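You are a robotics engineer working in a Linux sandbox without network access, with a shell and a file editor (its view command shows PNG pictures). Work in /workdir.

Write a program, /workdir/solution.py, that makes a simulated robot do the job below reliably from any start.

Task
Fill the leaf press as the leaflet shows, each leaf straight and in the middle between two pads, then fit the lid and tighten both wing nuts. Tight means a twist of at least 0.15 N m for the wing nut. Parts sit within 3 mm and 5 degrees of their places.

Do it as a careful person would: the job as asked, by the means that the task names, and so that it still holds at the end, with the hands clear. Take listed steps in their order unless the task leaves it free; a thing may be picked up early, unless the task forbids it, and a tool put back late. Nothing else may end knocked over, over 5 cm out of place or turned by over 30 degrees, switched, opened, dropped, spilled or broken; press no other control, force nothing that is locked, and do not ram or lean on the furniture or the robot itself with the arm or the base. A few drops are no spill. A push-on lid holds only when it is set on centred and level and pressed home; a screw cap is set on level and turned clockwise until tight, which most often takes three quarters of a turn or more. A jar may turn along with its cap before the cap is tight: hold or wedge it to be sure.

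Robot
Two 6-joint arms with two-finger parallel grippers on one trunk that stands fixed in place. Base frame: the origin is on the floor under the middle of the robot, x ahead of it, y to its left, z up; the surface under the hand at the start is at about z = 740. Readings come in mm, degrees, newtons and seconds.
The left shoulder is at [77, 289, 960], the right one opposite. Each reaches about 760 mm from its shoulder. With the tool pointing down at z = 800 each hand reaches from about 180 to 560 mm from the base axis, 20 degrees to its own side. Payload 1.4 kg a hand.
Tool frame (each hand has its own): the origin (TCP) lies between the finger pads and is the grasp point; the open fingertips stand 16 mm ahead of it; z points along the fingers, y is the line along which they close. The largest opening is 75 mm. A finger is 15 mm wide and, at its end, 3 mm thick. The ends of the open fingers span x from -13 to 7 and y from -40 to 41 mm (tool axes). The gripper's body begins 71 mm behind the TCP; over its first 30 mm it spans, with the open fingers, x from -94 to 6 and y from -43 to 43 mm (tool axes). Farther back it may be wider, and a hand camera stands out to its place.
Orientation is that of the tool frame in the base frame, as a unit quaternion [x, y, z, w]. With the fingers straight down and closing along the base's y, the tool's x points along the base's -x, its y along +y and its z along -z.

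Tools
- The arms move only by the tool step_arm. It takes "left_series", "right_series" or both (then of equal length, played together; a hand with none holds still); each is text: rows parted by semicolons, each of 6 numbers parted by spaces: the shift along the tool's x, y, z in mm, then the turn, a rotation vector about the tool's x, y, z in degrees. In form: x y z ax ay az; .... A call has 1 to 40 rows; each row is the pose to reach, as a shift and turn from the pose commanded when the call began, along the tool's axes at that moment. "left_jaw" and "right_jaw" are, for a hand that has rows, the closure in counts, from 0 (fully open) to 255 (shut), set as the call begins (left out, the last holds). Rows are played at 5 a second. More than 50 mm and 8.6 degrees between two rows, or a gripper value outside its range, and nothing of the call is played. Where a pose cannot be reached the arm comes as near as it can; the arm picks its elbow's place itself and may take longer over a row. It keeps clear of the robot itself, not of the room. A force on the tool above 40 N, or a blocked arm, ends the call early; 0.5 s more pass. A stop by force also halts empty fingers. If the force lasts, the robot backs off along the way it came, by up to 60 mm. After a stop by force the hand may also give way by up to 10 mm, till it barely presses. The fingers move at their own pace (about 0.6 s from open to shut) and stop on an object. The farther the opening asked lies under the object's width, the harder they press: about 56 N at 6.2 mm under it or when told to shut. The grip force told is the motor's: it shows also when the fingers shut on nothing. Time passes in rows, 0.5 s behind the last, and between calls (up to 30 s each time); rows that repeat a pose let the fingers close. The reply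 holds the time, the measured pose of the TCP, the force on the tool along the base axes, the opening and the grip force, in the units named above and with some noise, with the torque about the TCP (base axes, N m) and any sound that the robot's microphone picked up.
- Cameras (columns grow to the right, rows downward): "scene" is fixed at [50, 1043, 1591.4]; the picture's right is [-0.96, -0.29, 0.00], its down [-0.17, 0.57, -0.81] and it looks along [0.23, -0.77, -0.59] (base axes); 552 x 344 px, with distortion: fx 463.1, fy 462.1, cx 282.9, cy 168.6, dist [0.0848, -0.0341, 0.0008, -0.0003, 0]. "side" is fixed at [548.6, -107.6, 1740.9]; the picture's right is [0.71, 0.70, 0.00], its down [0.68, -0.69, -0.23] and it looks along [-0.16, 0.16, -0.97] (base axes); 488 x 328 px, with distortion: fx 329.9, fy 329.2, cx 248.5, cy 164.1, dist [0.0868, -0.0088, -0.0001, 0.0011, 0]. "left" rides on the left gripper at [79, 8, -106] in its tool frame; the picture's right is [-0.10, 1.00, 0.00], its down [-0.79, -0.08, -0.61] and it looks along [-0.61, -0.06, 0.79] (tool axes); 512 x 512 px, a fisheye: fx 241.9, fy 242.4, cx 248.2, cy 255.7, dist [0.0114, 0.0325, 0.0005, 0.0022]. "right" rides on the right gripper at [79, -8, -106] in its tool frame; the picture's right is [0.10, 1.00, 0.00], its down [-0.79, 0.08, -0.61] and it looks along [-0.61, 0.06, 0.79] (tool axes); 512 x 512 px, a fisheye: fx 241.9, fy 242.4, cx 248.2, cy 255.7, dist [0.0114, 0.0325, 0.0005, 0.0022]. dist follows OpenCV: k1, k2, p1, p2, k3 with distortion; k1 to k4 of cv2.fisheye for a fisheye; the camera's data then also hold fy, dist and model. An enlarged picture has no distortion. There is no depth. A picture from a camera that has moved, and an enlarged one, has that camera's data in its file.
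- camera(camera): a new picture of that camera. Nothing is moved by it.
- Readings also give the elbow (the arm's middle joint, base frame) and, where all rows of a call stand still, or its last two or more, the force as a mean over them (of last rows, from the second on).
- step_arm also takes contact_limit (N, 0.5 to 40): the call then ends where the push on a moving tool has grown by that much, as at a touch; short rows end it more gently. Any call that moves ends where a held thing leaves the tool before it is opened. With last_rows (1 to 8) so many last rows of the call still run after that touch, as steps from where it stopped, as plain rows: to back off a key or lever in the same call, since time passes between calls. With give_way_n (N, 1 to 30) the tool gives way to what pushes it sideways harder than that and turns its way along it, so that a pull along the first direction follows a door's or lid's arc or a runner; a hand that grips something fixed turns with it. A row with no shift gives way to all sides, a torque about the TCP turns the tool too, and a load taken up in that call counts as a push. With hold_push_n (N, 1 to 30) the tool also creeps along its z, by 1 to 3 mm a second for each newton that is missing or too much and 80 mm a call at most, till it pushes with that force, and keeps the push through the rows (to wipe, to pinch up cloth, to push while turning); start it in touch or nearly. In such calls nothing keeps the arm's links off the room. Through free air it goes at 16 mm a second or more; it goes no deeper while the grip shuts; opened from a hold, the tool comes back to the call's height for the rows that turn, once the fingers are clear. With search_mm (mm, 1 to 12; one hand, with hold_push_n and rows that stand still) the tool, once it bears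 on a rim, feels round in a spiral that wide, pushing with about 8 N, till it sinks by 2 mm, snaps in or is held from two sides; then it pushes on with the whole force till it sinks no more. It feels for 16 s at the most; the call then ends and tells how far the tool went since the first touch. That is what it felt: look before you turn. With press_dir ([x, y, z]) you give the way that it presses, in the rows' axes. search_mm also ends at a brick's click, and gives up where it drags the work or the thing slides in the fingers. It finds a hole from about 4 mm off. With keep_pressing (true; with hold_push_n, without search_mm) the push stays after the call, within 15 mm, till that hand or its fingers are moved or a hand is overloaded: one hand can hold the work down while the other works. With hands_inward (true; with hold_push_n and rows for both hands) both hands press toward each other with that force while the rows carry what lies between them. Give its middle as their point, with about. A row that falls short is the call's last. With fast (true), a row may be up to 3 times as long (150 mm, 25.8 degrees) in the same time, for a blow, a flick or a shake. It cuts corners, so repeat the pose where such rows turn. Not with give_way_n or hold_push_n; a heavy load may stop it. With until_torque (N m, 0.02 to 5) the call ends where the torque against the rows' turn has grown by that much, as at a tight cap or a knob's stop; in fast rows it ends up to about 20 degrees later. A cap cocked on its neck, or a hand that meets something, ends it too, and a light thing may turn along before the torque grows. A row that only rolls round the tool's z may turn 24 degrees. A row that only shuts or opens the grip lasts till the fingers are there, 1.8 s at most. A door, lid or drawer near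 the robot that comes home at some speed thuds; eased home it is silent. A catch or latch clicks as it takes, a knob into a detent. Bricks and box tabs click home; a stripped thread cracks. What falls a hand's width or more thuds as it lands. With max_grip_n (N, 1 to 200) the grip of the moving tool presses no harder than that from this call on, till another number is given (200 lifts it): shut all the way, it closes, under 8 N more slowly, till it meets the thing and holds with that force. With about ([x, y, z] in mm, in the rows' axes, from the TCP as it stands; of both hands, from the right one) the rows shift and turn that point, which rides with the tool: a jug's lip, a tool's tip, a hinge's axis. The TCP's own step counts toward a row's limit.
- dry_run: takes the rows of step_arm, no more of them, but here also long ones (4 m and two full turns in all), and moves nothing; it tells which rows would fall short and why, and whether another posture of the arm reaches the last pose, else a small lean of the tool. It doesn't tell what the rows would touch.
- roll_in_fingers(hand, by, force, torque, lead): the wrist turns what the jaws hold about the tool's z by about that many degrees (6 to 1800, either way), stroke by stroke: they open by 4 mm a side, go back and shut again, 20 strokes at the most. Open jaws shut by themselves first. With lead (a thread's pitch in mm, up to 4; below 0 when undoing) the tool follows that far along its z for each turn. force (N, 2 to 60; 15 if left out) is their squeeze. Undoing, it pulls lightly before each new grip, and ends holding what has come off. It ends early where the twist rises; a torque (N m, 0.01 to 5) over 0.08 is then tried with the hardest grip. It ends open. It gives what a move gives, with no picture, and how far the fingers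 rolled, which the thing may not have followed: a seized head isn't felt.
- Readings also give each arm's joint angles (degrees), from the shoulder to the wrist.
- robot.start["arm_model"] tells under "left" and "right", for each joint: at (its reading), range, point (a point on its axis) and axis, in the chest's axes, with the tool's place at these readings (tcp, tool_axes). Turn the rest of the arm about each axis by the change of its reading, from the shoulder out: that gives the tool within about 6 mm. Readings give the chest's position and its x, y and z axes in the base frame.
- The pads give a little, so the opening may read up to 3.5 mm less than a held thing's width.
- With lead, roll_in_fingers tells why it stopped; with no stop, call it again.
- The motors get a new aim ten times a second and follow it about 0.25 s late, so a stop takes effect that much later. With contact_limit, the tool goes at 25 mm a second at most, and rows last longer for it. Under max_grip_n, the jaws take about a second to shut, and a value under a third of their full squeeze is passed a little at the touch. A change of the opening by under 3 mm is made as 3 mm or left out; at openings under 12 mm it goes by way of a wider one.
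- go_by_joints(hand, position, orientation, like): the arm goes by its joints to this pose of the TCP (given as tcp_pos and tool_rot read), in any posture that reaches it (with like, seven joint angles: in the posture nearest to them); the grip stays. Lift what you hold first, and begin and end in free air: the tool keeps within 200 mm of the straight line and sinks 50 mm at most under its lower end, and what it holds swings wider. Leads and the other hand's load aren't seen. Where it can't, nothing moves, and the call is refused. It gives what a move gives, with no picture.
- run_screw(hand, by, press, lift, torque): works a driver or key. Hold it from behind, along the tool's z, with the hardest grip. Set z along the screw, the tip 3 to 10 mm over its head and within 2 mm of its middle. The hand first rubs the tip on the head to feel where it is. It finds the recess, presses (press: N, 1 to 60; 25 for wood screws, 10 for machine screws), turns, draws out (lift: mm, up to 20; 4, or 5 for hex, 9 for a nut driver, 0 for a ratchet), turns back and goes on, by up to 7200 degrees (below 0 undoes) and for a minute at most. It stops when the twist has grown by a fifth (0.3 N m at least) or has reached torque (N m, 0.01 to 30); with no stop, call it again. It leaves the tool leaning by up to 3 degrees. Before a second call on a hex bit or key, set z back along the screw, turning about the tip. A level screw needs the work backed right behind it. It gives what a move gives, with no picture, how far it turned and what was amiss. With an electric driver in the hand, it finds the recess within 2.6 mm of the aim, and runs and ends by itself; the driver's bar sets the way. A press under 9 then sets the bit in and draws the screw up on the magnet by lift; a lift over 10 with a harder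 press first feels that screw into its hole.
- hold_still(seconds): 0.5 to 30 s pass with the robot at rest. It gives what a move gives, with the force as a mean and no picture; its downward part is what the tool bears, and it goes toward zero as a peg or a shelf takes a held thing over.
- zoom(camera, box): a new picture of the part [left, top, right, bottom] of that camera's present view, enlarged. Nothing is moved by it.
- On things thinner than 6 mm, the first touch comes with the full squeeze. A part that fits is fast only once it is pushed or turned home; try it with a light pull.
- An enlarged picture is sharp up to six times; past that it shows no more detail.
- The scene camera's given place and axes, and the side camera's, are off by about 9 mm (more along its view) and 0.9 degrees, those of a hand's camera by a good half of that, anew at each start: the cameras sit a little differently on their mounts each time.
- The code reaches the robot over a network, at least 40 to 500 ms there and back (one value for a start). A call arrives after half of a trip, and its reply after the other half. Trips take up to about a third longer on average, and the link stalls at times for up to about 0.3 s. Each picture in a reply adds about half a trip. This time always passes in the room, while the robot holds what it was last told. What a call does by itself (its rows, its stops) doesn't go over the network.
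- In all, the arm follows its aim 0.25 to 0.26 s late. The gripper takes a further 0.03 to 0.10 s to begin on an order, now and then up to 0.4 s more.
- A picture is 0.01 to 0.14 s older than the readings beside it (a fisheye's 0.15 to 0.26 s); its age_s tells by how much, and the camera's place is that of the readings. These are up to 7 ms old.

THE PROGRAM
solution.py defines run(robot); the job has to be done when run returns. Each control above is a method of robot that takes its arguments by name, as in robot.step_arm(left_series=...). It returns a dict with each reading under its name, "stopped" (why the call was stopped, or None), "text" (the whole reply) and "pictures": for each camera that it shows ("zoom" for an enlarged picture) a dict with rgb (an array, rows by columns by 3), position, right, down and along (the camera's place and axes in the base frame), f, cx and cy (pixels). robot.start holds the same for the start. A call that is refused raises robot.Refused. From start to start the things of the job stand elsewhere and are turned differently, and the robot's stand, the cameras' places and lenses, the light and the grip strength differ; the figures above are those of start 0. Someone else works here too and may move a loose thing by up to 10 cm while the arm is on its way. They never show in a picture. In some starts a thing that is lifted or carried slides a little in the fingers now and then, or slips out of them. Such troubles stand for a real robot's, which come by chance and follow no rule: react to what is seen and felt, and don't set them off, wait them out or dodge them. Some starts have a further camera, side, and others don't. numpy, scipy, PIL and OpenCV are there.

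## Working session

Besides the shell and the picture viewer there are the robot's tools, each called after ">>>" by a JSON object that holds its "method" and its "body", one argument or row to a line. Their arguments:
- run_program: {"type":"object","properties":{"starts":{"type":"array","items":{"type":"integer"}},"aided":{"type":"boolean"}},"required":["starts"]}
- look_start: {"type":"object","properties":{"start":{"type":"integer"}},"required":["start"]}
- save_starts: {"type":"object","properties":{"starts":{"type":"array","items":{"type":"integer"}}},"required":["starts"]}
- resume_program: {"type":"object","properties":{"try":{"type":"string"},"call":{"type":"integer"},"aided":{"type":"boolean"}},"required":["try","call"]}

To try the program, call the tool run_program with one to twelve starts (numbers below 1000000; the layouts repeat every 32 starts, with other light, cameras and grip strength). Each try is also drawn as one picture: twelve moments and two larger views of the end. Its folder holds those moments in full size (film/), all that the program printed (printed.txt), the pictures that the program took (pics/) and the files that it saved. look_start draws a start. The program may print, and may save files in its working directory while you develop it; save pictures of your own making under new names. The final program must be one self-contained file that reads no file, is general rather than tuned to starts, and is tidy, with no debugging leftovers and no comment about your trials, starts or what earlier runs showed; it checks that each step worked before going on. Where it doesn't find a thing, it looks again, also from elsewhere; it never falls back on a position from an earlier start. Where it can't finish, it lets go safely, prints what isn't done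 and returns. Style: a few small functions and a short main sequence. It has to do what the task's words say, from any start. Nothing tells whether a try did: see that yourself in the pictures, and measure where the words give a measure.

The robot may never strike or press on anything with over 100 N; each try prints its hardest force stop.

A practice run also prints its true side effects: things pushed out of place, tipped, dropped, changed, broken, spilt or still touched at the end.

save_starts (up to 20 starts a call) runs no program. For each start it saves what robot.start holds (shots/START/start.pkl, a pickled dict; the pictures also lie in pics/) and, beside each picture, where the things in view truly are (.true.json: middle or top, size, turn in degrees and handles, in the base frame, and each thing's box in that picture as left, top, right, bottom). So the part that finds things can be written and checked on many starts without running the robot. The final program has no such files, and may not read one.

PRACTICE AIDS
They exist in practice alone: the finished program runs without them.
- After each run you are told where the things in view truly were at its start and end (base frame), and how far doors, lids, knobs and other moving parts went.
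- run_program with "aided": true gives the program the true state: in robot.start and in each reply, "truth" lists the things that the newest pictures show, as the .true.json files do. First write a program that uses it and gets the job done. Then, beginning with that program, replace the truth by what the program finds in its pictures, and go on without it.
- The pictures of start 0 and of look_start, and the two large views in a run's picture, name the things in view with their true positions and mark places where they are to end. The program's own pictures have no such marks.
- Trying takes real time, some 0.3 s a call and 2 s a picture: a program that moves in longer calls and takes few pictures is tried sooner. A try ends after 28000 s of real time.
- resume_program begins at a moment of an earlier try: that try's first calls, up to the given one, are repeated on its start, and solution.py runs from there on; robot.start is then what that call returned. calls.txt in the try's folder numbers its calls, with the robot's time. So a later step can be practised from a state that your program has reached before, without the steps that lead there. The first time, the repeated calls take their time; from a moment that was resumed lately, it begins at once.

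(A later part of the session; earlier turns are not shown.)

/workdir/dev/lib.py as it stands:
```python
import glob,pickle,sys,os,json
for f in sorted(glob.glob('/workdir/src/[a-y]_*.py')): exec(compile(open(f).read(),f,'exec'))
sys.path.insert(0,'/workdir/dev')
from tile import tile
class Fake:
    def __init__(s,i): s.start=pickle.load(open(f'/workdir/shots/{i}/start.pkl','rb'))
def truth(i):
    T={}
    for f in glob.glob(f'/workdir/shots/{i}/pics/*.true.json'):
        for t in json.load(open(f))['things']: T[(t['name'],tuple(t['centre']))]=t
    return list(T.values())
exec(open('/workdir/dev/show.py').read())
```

```bash
cd /workdir; cat src/c_vision.py
```

```text
# ---------------------------------------------------------------- pictures

class View:
    """A picture together with the best known pose of the camera that took it."""

    def __init__(self, picture, camera, blockers=()):
        self.lens, self.camera = picture, camera
        self.rgb = cv2.GaussianBlur(picture["rgb"].astype(np.float32), (0, 0), 0.7)
        self.size = np.array(self.rgb.shape[1::-1])
        self.blind = self.cover(blockers, grow=3)
        if picture.get("model") == "fisheye":
            self.blind |= cv2.dilate((self.rgb.max(-1) < 8).astype(np.uint8), np.ones((5, 5)))

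    def pixels(self, points):
        X = carry(inv(self.camera), points)
        lens = self.lens
        if lens.get("model") == "fisheye":
            radius = np.hypot(X[..., 0], X[..., 1]) + 1e-9
            angle = np.minimum(np.arctan2(radius, X[..., 2]), 1.5)
            scale = angle * np.polyval([*lens["dist"][::-1], 1], angle ** 2) / radius
        else:
            scale = 1 / np.maximum(X[..., 2], 5)
        return X[..., :2] * scale[..., None] * [lens["f"], lens.get("fy", lens["f"])] + [lens["cx"], lens["cy"]]

    def ground(self, uv, z):
        """The point at this height that a pixel of an enlarged picture shows."""
        ray = self.camera[:3, :3] @ np.r_[(uv - [self.lens["cx"], self.lens["cy"]]) / self.lens["f"], 1]
        return self.camera[:3, 3] + ray * (z - self.camera[2, 3]) / ray[2]

    def ring(self, points):
        """Those corners of a convex piece that make up its silhouette, in order."""
        X = carry(inv(self.camera), points)
        flat = X[:, :2] / np.maximum(X[:, 2:], 5)
        return cv2.convexHull(flat.astype(np.float32), returnPoints=False)[:, 0]

    def cover(self, pieces, grow=0):
        """The pixels that these convex pieces cover."""
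        mask = np.zeros(self.rgb.shape[:2], np.uint8)
        for piece in pieces:
            outline = self.pixels(along_ring(piece[self.ring(piece)], 4)[0])
            cv2.fillPoly(mask, [np.round(np.clip(outline, -9999, 9999)).astype(np.int32)], 1)
        return cv2.dilate(mask, np.ones((2 * grow + 1, 2 * grow + 1))) if grow else mask

    def within(self, uv, margin=2):
        return np.all((uv >= margin) & (uv <= self.size - 1 - margin), axis=-1)

    def sees(self, uv):
        return self.within(uv) & (sample(self.blind, uv, cv2.INTER_NEAREST) == 0)

    def mm_per_pixel(self, points):
        X = carry(inv(self.camera), points)
        return (norm(X, axis=-1) if self.lens.get("model") == "fisheye" else X[..., 2]) / self.lens["f"]


def sample(image, uv, mode=cv2.INTER_LINEAR):
    grid = np.atleast_3d(uv if uv.ndim == 3 else uv[None]).astype(np.float32)
    values = cv2.remap(image, grid, None, mode, borderMode=cv2.BORDER_REPLICATE)
    return values if uv.ndim == 3 else values[0]


def along_ring(corners, spacing, closed=True):
    """Evenly spaced points on a polygon, and its direction at each."""
    corners = np.r_[corners, corners[:1]] if closed else corners
    steps = np.diff(corners, axis=0)
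    lengths = norm(steps, axis=1) + 1e-9
    ends = np.cumsum(lengths)
    count = max(12, int(ends[-1] / spacing))
    at = (np.arange(count) + 0.5) * ends[-1] / count
    side = np.searchsorted(ends, at)
    direction = steps[side] / lengths[side, None]
    return corners[side + 1] - direction * (ends[side] - at)[:, None], direction


def outline(view, shape, T):
    """Points on the shape's visible outline: place on the part, pixel, outward normal and kind."""
    posts = view.cover([carry(T, post) for post in shape.posts], grow=2)
    solids = view.cover([carry(T, solid) for solid in shape.solids])
    found = []
    for kind, pieces in (("solid", shape.solids), ("loop", shape.loops), ("hole", shape.holes), ("post", shape.posts)):
        for piece in pieces:
            corners = piece[view.ring(carry(T, piece))] if kind in ("solid", "post") else piece
            points, direction = along_ring(corners, shape.spacing, closed=shape.material != "finger")
            uv = view.pixels(carry(T, points))
            tangent = view.pixels(carry(T, points + 0.1 * direction)) - uv
            area = cv2.contourArea(uv.astype(np.float32), oriented=True) * (-1 if kind == "hole" else 1)
            normal = np.sign(area) * tangent[:, ::-1] * [1, -1] / (norm(tangent, axis=1)[:, None] + 1e-9)
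            keep = view.sees(uv)
            if kind != "post":
                keep &= sample(posts, uv, cv2.INTER_NEAREST) == 0
            if kind == "solid":
                keep &= sample(solids, uv + 2.5 * normal, cv2.INTER_NEAREST) == 0
            kinds = np.where((kind == "post") & (points[:, 2] > BOLT_TOP - 1), "tip", kind)
            found.append((points[keep], uv[keep], normal[keep], kinds[keep]))
    return [np.concatenate(column) for column in zip(*found)]


def find_edges(view, ink, uv, normal, posts, reach):
    """How far along each normal the outline really lies, in pixels, and whether it shows at all.

    Without an ink any change of colour counts. Bare steel begins where the colour behind it first ends.
    """
    steps = np.arange(-np.ceil(reach) - 1.5, np.ceil(reach) + 1.6, 0.5)
    grid = uv[:, None] + steps[None, :, None] * normal[:, None]
    tint = sample(view.rgb, grid) @ np.array([[1.5, -1.5, 0], [0, 1, -1], [0.12, 0.12, 0.12]]).T
    if ink is None:
        drop = norm(tint[:, :-4] - tint[:, 4:], axis=2)
    else:
        profile = sample(ink, grid)
        change = np.minimum(norm(tint - tint[:, -1:], axis=2), 40)
        profile[posts] = np.maximum.accumulate(change[:, ::-1], axis=1)[posts, ::-1]
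        drop = profile[:, :-4] - profile[:, 4:]
    steps = steps[2:-2]
    best = np.clip(np.argmax(drop * np.exp(-0.4 * (steps / reach) ** 2), axis=1), 1, len(steps) - 2)
    before, peak, after = (drop[np.arange(len(best)), best + i] for i in (-1, 0, 1))
    offset = steps[best] + np.clip(0.25 * (before - after) / np.minimum(before - 2 * peak + after, -1e-3), -0.5, 0.5)
    return offset, (peak > 6) & (peak >= np.maximum(before, after) - 1)


class Fit:
    """A part's fitted pose, the share of its visible outline that matched, and that share by kind."""

    def __init__(self, pose, matched=(), kinds=(), firmness=None, roughness=1.0):
        self.pose, self.matched, self.kinds = pose, np.asarray(matched, bool), np.asarray(kinds)
        self.firmness, self.roughness = firmness, roughness
        self.score = self.matched.sum() / max(len(self.matched), 40)

    def share(self, kind):
        chosen = self.matched[self.kinds == kind] if len(self.kinds) else self.matched
        return chosen.sum() / max(len(chosen), 8)


def fit(view, shape, guess, spread, reach=6.0):
    """Moves the shape from the guess until its outline lies on the edges in the picture.

    spread tells how far the guess may be off, along and about the part's own axes.
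    """
    ink = INKS[shape.material](*np.moveaxis(view.rgb, -1, 0)).astype(np.float32) if shape.material in INKS else None
    unshaded = np.minimum(ink, 35) if shape.material == "wood" else ink
    v, spread = np.zeros(6), np.asarray(spread, float)
    for search in np.maximum(np.r_[np.geomspace(max(reach, 1.0), 1.0, 6), 0.7, 0.7], 2 * shape.slop):
        points, uv, normal, kinds = outline(view, shape, guess @ from_six(v))
        if len(points) < 15:
            return Fit(guess)
        scale = view.mm_per_pixel(carry(guess @ from_six(v), points))
        pixel = np.median(scale)
        edges = unshaded if search > 1.5 else ink
        offset, shows = find_edges(view, edges, uv, normal, np.isin(kinds, ("post", "tip")), max(search / pixel, 2))
        usable = shows & ((search < 3.6) | np.isin(kinds, ("solid", "loop")))
        target = uv + offset[:, None] * normal

        def misfit(v):
            return ((view.pixels(carry(guess @ from_six(v), points)) - target) * normal).sum(1) * scale

        noise = max(search / 5, 0.4 * pixel, shape.slop)
        for _ in range(4):
            error = misfit(v)
            slope = np.array([misfit(v + 0.01 * unit) - error for unit in np.eye(6)]).T / 0.01
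            weight = usable / (1 + (error / noise) ** 2) / (1.5 * noise) ** 2
            firmness = slope.T @ (slope * weight[:, None])
            v -= np.linalg.solve(firmness + np.diag(spread ** -2), slope.T @ (weight * error) + v / spread ** 2)
    error = np.where(shows, abs(misfit(v)), 9)
    return Fit(guess @ from_six(v), error < max(0.6, 1.1 * pixel, shape.slop), kinds, firmness, np.minimum(error, 1).mean())


def best_fit(view, shape, guesses, spread, reach=6.0, enough=0.93):
    """The best of the fits from several guesses; a good one ends the search."""
    best = Fit(guesses[0])
    for guess in guesses:
        best = max(best, fit(view, shape, guess, spread, reach), key=lambda found: found.score)
        if best.score >= enough:
            break
    return best


def fit_bolts(view, top, height, ends):
    """The pose of the press by its bare bolts, given the pose of the top layer, which has some play on them."""
    view.blind |= view.cover([carry(top, circle(x, HOLE_RADIUS + 0.8, height)) for x in ends])
    shape, guess = Shape("pad", posts=bolts(height, ends)), flattened(top, height * UP, TABLE + FEET + height)
    fits = [fit(view, shape, guess @ shift(x, y), (2, 2, 1.2, 0.2, 0.2, 0.7), reach=2.5)
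            for x, y in ((0, 0), (-2, 0), (2, 0), (0, -2), (0, 2))]
    return max(fits, key=lambda found: found.share("tip") + found.score - 0.03 * apart(found.pose, guess))


def leaf_colour(view, shape, T):
    """The colour of the leaf that is seen at this pose."""
    r, g, _ = np.median(view.rgb[view.cover([carry(T, 0.7 * shape.points)]) > view.blind], axis=0)
    return "red" if r > 1.45 * g else "green" if r < 0.92 * g else "yellow"


def nearby(T, distance, angle, roll=0.0):
    """T and some poses round it."""
    places = [(0, 0), (1, 0), (-1, 0), (0, 1), (0, -1), (1, 1), (-1, -1), (1, -1), (-1, 1)]
    poses = [T] + [T @ level(x * distance, y * distance, 0, yaw) for x, y in places for yaw in (-angle, angle)]
    return poses + ([T @ shift(z=z) @ turn(x=x) for z in (0, -8) for x in (-roll, roll)] if roll else [])


# ---------------------------------------------------------------- the table from above

CELL = 2.0
AREA = np.stack(np.meshgrid(np.arange(110, 820, CELL), np.arange(-480, 620, CELL), indexing="ij"), axis=-1)


def from_above(view, height):
    """The picture as a map of the plane at this height over the table, and where that map is valid."""
    points = np.dstack([AREA, np.full(AREA.shape[:2], TABLE + height)])
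    uv = view.pixels(points)
    sight = points - view.camera[:3, 3]
    steep = -sight[..., 2] > 0.33 * norm(sight, axis=-1)
    return sample(view.rgb, uv), view.sees(uv) & steep


def stencil(corners, yaw, radius, grow=0):
    """A flat outline, turned by yaw, as a mask on the map's cells."""
    mask = np.zeros((2 * radius + 1, 2 * radius + 1), np.uint8)
    cells = carry(turn(z=yaw), corners)[:, 1::-1] / CELL + radius
    cv2.fillPoly(mask, [np.round(cells * 16).astype(np.int32)], 1, shift=4)
    return (cv2.dilate(mask, disc(grow / CELL)) if grow else mask).astype(np.float32)


def disc(radius):
    size = 2 * int(round(radius)) + 1
    return cv2.getStructuringElement(cv2.MORPH_ELLIPSE, (size, size))


def spot_flat(view, kind, height, bleached=False):
    """Rough poses of the flat parts of a kind that lie about this high over the table, best first."""
    rgb, valid = from_above(view, height + kind.thickness)
    own = colour_mask(kind.shape.material, rgb) | (bleached & colour_mask("pad", rgb))
    table = colour_mask("table", rgb)
    inside = np.where(own, 1, np.where(table, -1, -0.3)).astype(np.float32) * valid
    outside = np.where(own, -1, np.where(table, 1, -0.1)).astype(np.float32) * valid
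    radius = int((norm(kind.corners[:, :2], axis=1).max() + 20) / CELL)
    best, best_yaw = np.full(own.shape, -1, np.float32), np.zeros(own.shape)
    for yaw in np.arange(0, 180, 6):
        body = stencil(kind.corners, yaw, radius)
        rim = stencil(kind.corners, yaw, radius, 16) - stencil(kind.corners, yaw, radius, 6)
        filled = cv2.filter2D(inside, -1, body / body.sum(), borderType=cv2.BORDER_CONSTANT)
        clear = cv2.filter2D(outside, -1, rim / rim.sum(), borderType=cv2.BORDER_CONSTANT)
        score = np.where((filled > 0.3) & (clear > (-0.2 if kind.is_leaf else 0.15)), 0.65 * filled + 0.35 * clear, -1)
        best_yaw[score > best] = yaw
        best = np.maximum(best, score)
    poses = []
    while len(poses) < 5 and best.max() > 0.35:
        cell = np.unravel_index(np.argmax(best), best.shape)
        poses.append(level(*AREA[cell], TABLE + height, best_yaw[cell]))
        best[covered(poses[-1], *abs(kind.corners[:, :2]).max(0) + 22)] = -1
    return poses


def spot_nuts(view, press):
    """Rough places of nuts that lie on the table."""
    view.blind |= view.cover([carry(press, box(HALF_LENGTH + 6, HALF_WIDTH, 0, BOLT_TOP + 22))], grow=2)
    rgb, valid = from_above(view, 7)
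    table = colour_mask("table", rgb) | ~valid
    brass = cv2.morphologyEx((colour_mask("brass", rgb) & valid).astype(np.uint8), cv2.MORPH_CLOSE, disc(2))
    count, labels, stats, _ = cv2.connectedComponentsWithStats(brass)
    places = []
    for label in range(1, count):
        if 60 < stats[label, cv2.CC_STAT_AREA] * CELL ** 2 < 900:
            middle = AREA[labels == label].mean(0)
            distance = norm(AREA - middle, axis=-1)
            if distance[labels == label].max() < 30 and table[(distance > 24) & (distance < 36)].mean() > 0.35:
                places.append(np.r_[middle, TABLE])
    return places


def fit_nut(view, place):
    """The nut that stands or lies near this place, which is on the surface that bears it."""
    uv = view.pixels(place + 8 * UP)
    brass = colour_mask("brass", view.rgb) & ~colour_mask("wood", view.rgb) & (view.blind == 0)
    rows, columns = np.nonzero(cv2.morphologyEx(brass.astype(np.uint8), cv2.MORPH_OPEN, disc(2)))
    for radius in (42, 26, 26):
        near = np.hypot(columns - uv[0], rows - uv[1]) * view.mm_per_pixel(place) < radius
        if near.sum() < 30:
            return Fit(shift(*place))
        uv = np.array([columns[near].mean(), rows[near].mean()])
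    best = Fit(shift(*place))
    for tilt, period in ((0, 180), (NUT_ON_SIDE, 360)):
        middle = carry(turn(x=tilt), [0, 0, 9])
        resting = shift(-middle[0], -middle[1], -lowest(turn(x=tilt), NUT.points)) @ turn(x=tilt)
        x, y, _ = view.ground(uv, place[2] + middle[2] + resting[2, 3])
        guesses = [level(x, y, place[2], yaw) for yaw in range(0, period, 20)]
        found = best_fit(view, nut_shape(resting), guesses, [6, 6, 3, 1, 1, 20], reach=4, enough=0.97)
        found.pose = found.pose @ resting
        best = max(best, found, key=lambda found: found.score)
        if best.score > 0.95:
            break
    return best


def cells_of(points):
    index = np.round((np.asarray(points)[..., :2] - AREA[0, 0]) / CELL).astype(int)
    return tuple(np.moveaxis(np.clip(index, 0, np.array(AREA.shape[:2]) - 1), -1, 0))


def covered(T, half_length, half_width):
    """The map's cells under a level rectangle."""
    return (abs((AREA - T[:2, 3]) @ T[:2, :2]) < [half_length, half_width]).all(-1)


class Chart:
    """A map that tells where the table is bare, apart from the press."""

    def __init__(self):
        self.bare = np.zeros(AREA.shape[:2], bool)
        self.steepness = np.zeros(AREA.shape[:2])

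    def update(self, view, press):
        rgb, valid = from_above(view, 10)
        points = np.dstack([AREA, np.full(valid.shape, TABLE + 10)])
        sight = view.camera[:3, 3] - points
        steepness = sight[..., 2] / norm(sight, axis=-1)
        behind_press = sample(view.cover([carry(press, box(HALF_LENGTH + 6, HALF_WIDTH + 6, 0, BOLT_TOP + 6))], grow=2),
                              view.pixels(points), cv2.INTER_NEAREST) > 0
        steepness[behind_press] = 0.1
        fresh = valid & (steepness > np.minimum(self.steepness, 0.9))
        self.bare[fresh] = (colour_mask("table", rgb) | behind_press)[fresh]
        self.steepness[fresh] = steepness[fresh]

    def taken(self):
        return cv2.morphologyEx((~self.bare).astype(np.uint8), cv2.MORPH_OPEN, np.ones((2, 2)))

    def places(self, half_length, half_width, yaws, press=None):
        """Rows of x, y and yaw for a part of this size, with its distance to the nearest thing or table edge."""
        taken = self.taken() | (press is not None and covered(press, HALF_LENGTH, HALF_WIDTH))
        room = cv2.distanceTransform(1 - taken, cv2.DIST_L2, 5) * CELL
        body = np.array(list(product(np.linspace(-1, 1, 11) * half_length, np.linspace(-1, 1, 5) * half_width, [0])))
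        middles, rows = AREA[::5, ::5].reshape(-1, 2), []
        for yaw in yaws:
            least = room[cells_of(middles[:, None] + carry(turn(z=yaw), body)[:, :2])].min(1)
            rows.append(np.c_[middles, np.full(len(middles), yaw), least][least > 11])
        return np.vstack(rows)

    def heights(self, press=None):
        """How high the hand's body has to stay over each cell. What is large and at the back may rise steeply."""
        large = cv2.morphologyEx(self.taken(), cv2.MORPH_OPEN, disc(20))
        run = np.cumprod(large[::-1], axis=0)[::-1]
        heights = 18 * self.taken() + 1.6 * np.cumsum(run, axis=0) * CELL * (run.sum(0) * CELL < 300)
        if press is not None:
            heights[covered(press, HALF_LENGTH, HALF_WIDTH)] = BOLT_TOP + 12
        return TABLE + 3 + cv2.dilate(heights.astype(np.float32), disc(6))
```

```bash
cd /workdir; python3 dev/fits.py 024_start6 80 81 82 83; cat src/f_layers.py
```

```text
# ---------------------------------------------------------------- carrying flat parts

LOW_CRUISE = 28
"""How far a part is lifted to clear the rests and the nuts."""


def grasps(kind, exact):
    """Ways to hold a flat part by its long edges, in its own frame; exact ones show all of it to the camera."""
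    places = (0, -10, 10) if exact else (0, -10, 10, -45, 45, -64, 64)
    if kind.is_leaf:
        places = [STATIONS[np.argmax(BLADES[kind.shape.material])]]
    tilts = (0, 10, 20, -10, -20) if exact else (0, 10, 20, 30, 38, 45, -10, -20)
    for along, tilt in sorted(product(places, tilts), key=lambda way: 2 * abs(way[0]) + abs(way[1])):
        for flip in (0, 180):
            yield tips_at(along, 0, -kind.depth, flip, tilt)


def opening(kind):
    return kind.width + (12 if kind.is_leaf else 16)


def off_the_floor(cell, kind, pose, grasp):
    """The grasp, raised as far as the fingertips need. A leaf that lies flat on something needs them to touch it."""
    floor = lowest(pose, kind.corners * [1, 1, 0])
    if kind is BASE:
        floor -= FEET
    elif floor > TABLE + REST / 2 and not covered(cell.press, HALF_LENGTH, HALF_WIDTH)[cells_of(pose[:3, 3])]:
        floor -= REST
    depth = floor + (-1.5 if kind.is_leaf else 0.7) - lowest(pose @ grasp, fingertips(opening(kind)))
    return shift(z=max(depth, 0)) @ grasp


def plan_move(cell, kind, pose, goals, into_press=False):
    """An arm, a grasp and the first of the goals to which they can bring the part, or None."""
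    here = cell.chart.heights(None if kind is BASE or apart(pose, cell.press) < 30 else cell.press)
    there = cell.chart.heights() if into_press else here
    lift = shift(z=BOLT_TOP + 12 - cell.filling if into_press else LOW_CRUISE)
    holds = [off_the_floor(cell, kind, pose, grasp) for grasp in grasps(kind, into_press)]
    arms = cell.by_distance(pose[:3, 3])
    for group in ([arm] for arm in arms) if into_press else [arms]:
        ways = [(arm, grasp) for grasp, arm in product(holds, group)
                if clears(pose @ grasp, here) and arm.can_grasp(pose @ grasp)]
        for goal, (arm, grasp) in product(goals, ways):
            if clears(goal @ grasp, there) and arm.reaches(goal @ grasp, lift @ goal @ grasp):
                return arm, grasp, goal
    return None


def pick(cell, arm, kind, pose, grasp):
    """Takes hold of a part that was seen at this pose. Returns its pose in the hand, or None if it has been moved."""
    cell.use(arm).travel(arm.over(pose @ grasp, 50), opening(kind))
    if kind is BASE:
        seen = None if cell.sight_press(arm) is None else cell.press
    else:
        seen = cell.sight(arm, kind, pose)
    if seen is None or apart(seen, pose) > 25 or abs(wrap(yaw_of(seen) - yaw_of(pose))) > 12:
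        return None
    hand = seen @ off_the_floor(cell, kind, seen, grasp)
    arm.settle(hand, within=1.2, tries=2)
    blocked = arm.pose[2, 3] - hand[2, 3]
    if blocked > 3:
        arm.settle(shift(z=blocked - 1.5) @ hand, tries=1)
    held = inv(arm.pose) @ seen
    arm.take(kind.squeeze, carry(held, kind.shape.points))
    if not kind.width - 7 < arm.width < kind.width + 3:
        raise Trouble(f"the {kind.name} is not between the fingers")
    return held


def set_down(arm, hand, width, lift=LOW_CRUISE):
    """Carries what the hand holds low over the table to this pose of the hand, and lets go."""
    arm.travel(hand, height=hand[2, 3] + lift)
    arm.release(width)
    arm.rise(45)


def rake(cell, kind, pose):
    """Draws a part nearer with the open fingertips behind its far edge. Returns about where it then is."""
    heights = cell.chart.heights(cell.press)
    for arm, behind in product(cell.by_distance(pose[:3, 3]), (14, 9, -12)):
        side = np.sign(pose[:2, 1] @ (pose[:2, 3] - arm.pivots[0, :2]))
        edge = carry(pose, [0, side * HALF_WIDTH, kind.thickness])
        start = level(*edge, yaw_of(pose) + side * 90)
        depth = min(8, edge[2] - TABLE - 1) if behind > 0 else 2
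        way = np.clip(arm.distance(pose[:3, 3]) - 470, 40, 200) + max(behind, 0)
        for tilt in (30, 38, 44, 48):
            hook = start @ tips_at(behind + 4, 0, -depth, 0, tilt)
            end = start @ shift(-way) @ inv(start) @ hook
            if clears(hook, heights) and arm.reaches(shift(z=depth + 4) @ hook, hook, end):
                cell.use(arm).travel(arm.over(shift(z=depth + 4) @ hook, 25), OPEN)
                seen = cell.sight(arm, kind, pose)
                if seen is None or apart(seen, pose) > 4:
                    return seen
                arm.slide(shift(z=depth + 4) @ hook, step=8)
                arm.slide(hook, step=4)
                arm.slide(end, step=6)
                arm.slide(start @ shift(6, 0, 14) @ inv(start) @ end, step=6)
                return start @ shift(max(behind, 0) - way) @ inv(start) @ pose
    raise Trouble(f"the {kind.name} lies out of reach")


def spare_places(cell, kind, pose):
    """Bare places on the table for a loose part, the handiest first."""
    places = cell.chart.places(HALF_LENGTH, HALF_WIDTH, range(0, 180, 30), cell.press)
    reach = np.min([norm(places[:, :2] - arm.pivots[0, :2], axis=1) for arm in cell.arms], axis=0)
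    cramped = np.maximum(110 - norm(places[:, :2] - cell.press[:2, 3], axis=1), 0)
    cost = (2 * np.maximum(abs(reach - 380) - 50, 0) + 0.2 * norm(places[:, :2] - pose[:2, 3], axis=1)
            + 2 * cramped - 3 * np.minimum(places[:, 3], 35))
    return [level(x, y, TABLE, yaw + flip) for x, y, yaw, _ in places[np.argsort(cost)[:40]] for flip in (0, 180)]


def move_aside(cell, kind, pose):
    """Brings a part to where it is in nobody's way and easy to take. Returns about where it then is."""
    plan = None if kind.is_leaf else plan_move(cell, kind, pose, spare_places(cell, kind, pose))
    if plan is None:
        return rake(cell, kind, pose)
    arm, grasp, goal = plan
    held = pick(cell, arm, kind, pose, grasp)
    if held is None:
        return None
    arm.rise(LOW_CRUISE + 10)
    set_down(arm, goal @ inv(arm.measure_load(kind.shape, held)), OPEN, lift=75)
    return goal


def free_the_leaves(cell):
    """Moves the lid aside if it lies on a leaf or too close to one."""
    lid = None
    for _ in range(4):
        lid = cell.lid = cell.locate(LID, lid)
        arm = cell.use(cell.nearest_arm(lid[:3, 3]))
        arm.face(lid[:3, 3], 130)
        rgb, valid = from_above(arm.look(), REST + LEAF)
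        leaves = np.any([colour_mask(colour, rgb) for colour in BLADES], axis=0) & valid
        leaves = cv2.morphologyEx(leaves.astype(np.uint8), cv2.MORPH_OPEN, disc(5)) > 0
        if not (leaves & covered(flattened(lid), HALF_LENGTH + 16, HALF_WIDTH + 16)).any():
            return
        lid = move_aside(cell, LID, lid)
    raise Trouble("the lid cannot be moved off the leaves")


# ---------------------------------------------------------------- filling the press

def places_in_press(cell, kind):
    """Both ways round in which a layer can lie; leaves point the same way if they can."""
    return [cell.press @ turn(z=flip) @ shift(z=cell.filling) for flip in (cell.leaf_flip, 180 - cell.leaf_flip)]


def aim_at_press(cell, arm, hand):
    """Measures the press with the empty hand nearly where it will hold the part. Returns whether it was there."""
    before, camera = cell.press, (inv(cell.press) @ hand @ arm.mount)[0, 3]
    slanted = min(abs(camera), BOLT_X - 30) if abs(camera) < BOLT_X else max(abs(camera), BOLT_X + 30)
    view = before @ shift(np.sign(camera) * slanted - camera) @ inv(before) @ hand
    view = view if arm.reaches(view, shift(z=8) @ view) else hand
    cell.use(arm).travel(shift(z=8) @ view, OPEN)
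    arm.settle(view, tries=1)
    if cell.sight_press(arm) is None:
        cell.find_press()
        return False
    return apart(cell.press, before) < 12


def fetch(cell, kind, hint):
    """Finds a part and lifts it. Returns the arm, the part's pose in the hand and which way round it will lie."""
    for _ in range(7):
        pose = hint = cell.locate(kind, hint)
        plan = plan_move(cell, kind, pose, places_in_press(cell, kind), into_press=True)
        if plan is None:
            hint = rake_or_move(cell, kind, pose)
            continue
        arm, grasp, goal = plan
        flip = abs(round(wrap(yaw_of(goal) - yaw_of(cell.press))))
        if kind.is_leaf or aim_at_press(cell, arm, shift(z=BOLT_TOP + 4 - cell.filling) @ goal @ grasp):
            held = pick(cell, arm, kind, pose, grasp)
            if held is not None:
                arm.rise(LOW_CRUISE)
                return arm, arm.measure_load(kind.shape, held), flip
    raise Trouble(f"the {kind.name} cannot be picked up")


def rake_or_move(cell, kind, pose):
    arm = cell.nearest_arm(pose[:3, 3])
    crosswise = abs(wrap(yaw_of(pose) - arm.bearing(pose[:3, 3]), 180)) > 50
    if kind is BLOTTER and crosswise and arm.distance(pose[:3, 3]) > 490:
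        return rake(cell, kind, pose)
    return move_aside(cell, kind, pose)


def look_past_load(cell, arm, held, flip):
    """Holds the part beside the press, so that the camera sees both bolts, and measures the press."""
    back = -np.sign((inv(held) @ arm.mount)[0, 3])
    for attempt in range(4):
        above = cell.press @ turn(z=flip) @ shift(z=BOLT_TOP + 12)
        sides = sorted((-1, 1), key=lambda side: abs(arm.distance(carry(above, [0, 80 * side, 0])) - 380))
        views = [above @ shift(back * x, side * y) @ inv(held) for x, y in ((30, 82), (0, 72)) for side in sides]
        views = [T for T in views if arm.reaches(T)]
        if not views:
            break
        cell.use(arm).travel(views[attempt % len(views)], height=CRUISE + 5)
        if cell.sight_press(arm) is not None:
            return
        cell.find_press()
    raise Trouble("the press cannot be measured")


def side_view_error(cell, arm, held, flip):
    """Checks that the press is still where the empty hand saw it, and tells how far off the look past the load is."""
    exact = cell.press
    look_past_load(cell, arm, held, flip)
    error = inv(cell.press) @ exact
    return error if norm(error[:2, 3]) < 4.5 and abs(yaw_of(error)) < 2 else np.eye(4)


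def low_over(kind, held, place, floor):
    """The hand that holds a part just over its place, with the fingertips off the layer beneath."""
    hand = place @ inv(held)
    return shift(z=1 + max(floor - lowest(hand, fingertips(kind.width)), 0)) @ hand


def thread_on(cell, arm, kind, held, flip):
    """Lowers a pad or the lid over both bolts, trying a little to each side if it stays on their tips."""
    error = side_view_error(cell, arm, held, flip)
    for x, y in ((0, 0), (0, 0), (0, 1.8), (0, -1.8), (1.8, 0), (-1.8, 0)):
        press = cell.press @ error @ turn(z=flip)
        tips = press @ shift(x, y, BOLT_TOP)
        arm.slide(tips @ shift(z=12) @ inv(held), step=20)
        held = arm.measure_load(kind.shape, held)
        arm.settle(tips @ shift(z=4) @ inv(held), within=0.6)
        arm.slide(tips @ shift(z=-7) @ inv(held), step=2)
        now = arm.measure_load(kind.shape, held)
        if carry(inv(tips) @ arm.pose @ now, [[-BOLT_X, 0, 0], [BOLT_X, 0, 0]])[:, 2].max() < -3.2:
            arm.slide(low_over(kind, now, press @ shift(z=cell.filling), press[2, 3] + cell.stack), step=4)
            return
        arm.rise(30)
        held = arm.measure_load(kind.shape, now)
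        look_past_load(cell, arm, held, flip)
    raise Trouble(f"the {kind.name} does not go over the bolts")


def lay_leaf(cell, arm, kind, held, flip):
    """Brings a leaf down over the middle of the top pad, which shows all round it."""
    def place():
        return cell.press @ turn(z=flip) @ shift(z=cell.filling)

    def low():
        return low_over(kind, held, place(), place()[2, 3])

    for _ in range(3):
        cell.use(arm).travel(place() @ shift(z=BOLT_TOP + 12 - cell.filling) @ inv(held), height=CRUISE + 5)
        view = cell.sight_press(arm)
        if view is not None:
            break
        look_past_load(cell, arm, held, flip)
    held = arm.measure_load(kind.shape, held, view=view)
    arm.slide(shift(z=6) @ low(), step=8)
    for attempt in range(5):
        view = cell.sight_press(arm)
        if view is None:
            break
        held = arm.measure_load(kind.shape, held, view=view)
        off = to_six(inv(place()) @ arm.pose @ held)
        if attempt and norm(off[:2]) < 0.5 + 0.3 * attempt and abs(off[5]) < 1.5:
            return
        arm.settle(low(), within=0.7, tries=2)
    raise Trouble(f"the {kind.name} cannot be brought over the middle of the press")


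def misplaced(cell, arm, kind, flip):
    """Looks at the layer that was put down last. Returns None if it lies right, or else about where it is."""
    cell.layers.append(kind)
    try:
        view = cell.sight_press(arm) or cell.check_press(arm)
    finally:
        cell.layers.pop()
    place = cell.press @ turn(z=flip) @ shift(z=cell.filling)
    found = best_fit(view, kind.shape, nearby(place, 5, 4), (8, 8, 4, 2, 2, 8))
    off = to_six(inv(place) @ found.pose)
    play = 1.9 if kind.is_leaf else 4.5
    if found.score > 0.7 and norm(off[:2]) < play and -3.5 < off[2] < 6 and norm(off[3:]) < 3.8:
        return None
    return found.pose


def add_layer(cell, kind):
    """Puts the next layer into the press and checks it."""
    hint = None
    for _ in range(3):
        arm, held, flip = fetch(cell, kind, hint)
        (lay_leaf if kind.is_leaf else thread_on)(cell, arm, kind, held, flip)
        arm.release(kind.width + 12)
        arm.rise(55)
        hint = misplaced(cell, arm, kind, flip)
        if hint is None:
            cell.layers.append(kind)
            cell.leaf_flip = flip if kind.is_leaf else cell.leaf_flip
            return
    raise Trouble(f"the {kind.name} does not lie right")


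def persist(step, cell, *details, tries=5):
    """Repeats a step, from empty hands, until it works."""
    for _ in range(tries - 1):
        try:
            return step(cell, *details)
        except Trouble as trouble:
            print(f"Trying again, because {trouble}.")
            empty_hands(cell)
    return step(cell, *details)


def empty_hands(cell):
    """Puts back whatever the hands hold and lifts them clear."""
    for arm in cell.arms:
        for _ in range(3):
            if arm.source is not None and arm.width > 2:
                with suppress(Trouble):
                    cell.use(arm).travel(shift(z=1) @ arm.source)
                    break
        if arm not in cell.parked:
            with suppress(Trouble):
                cell.let_go(arm)
                arm.release(min(arm.width + 16, OPEN))
                arm.rise(50)
```

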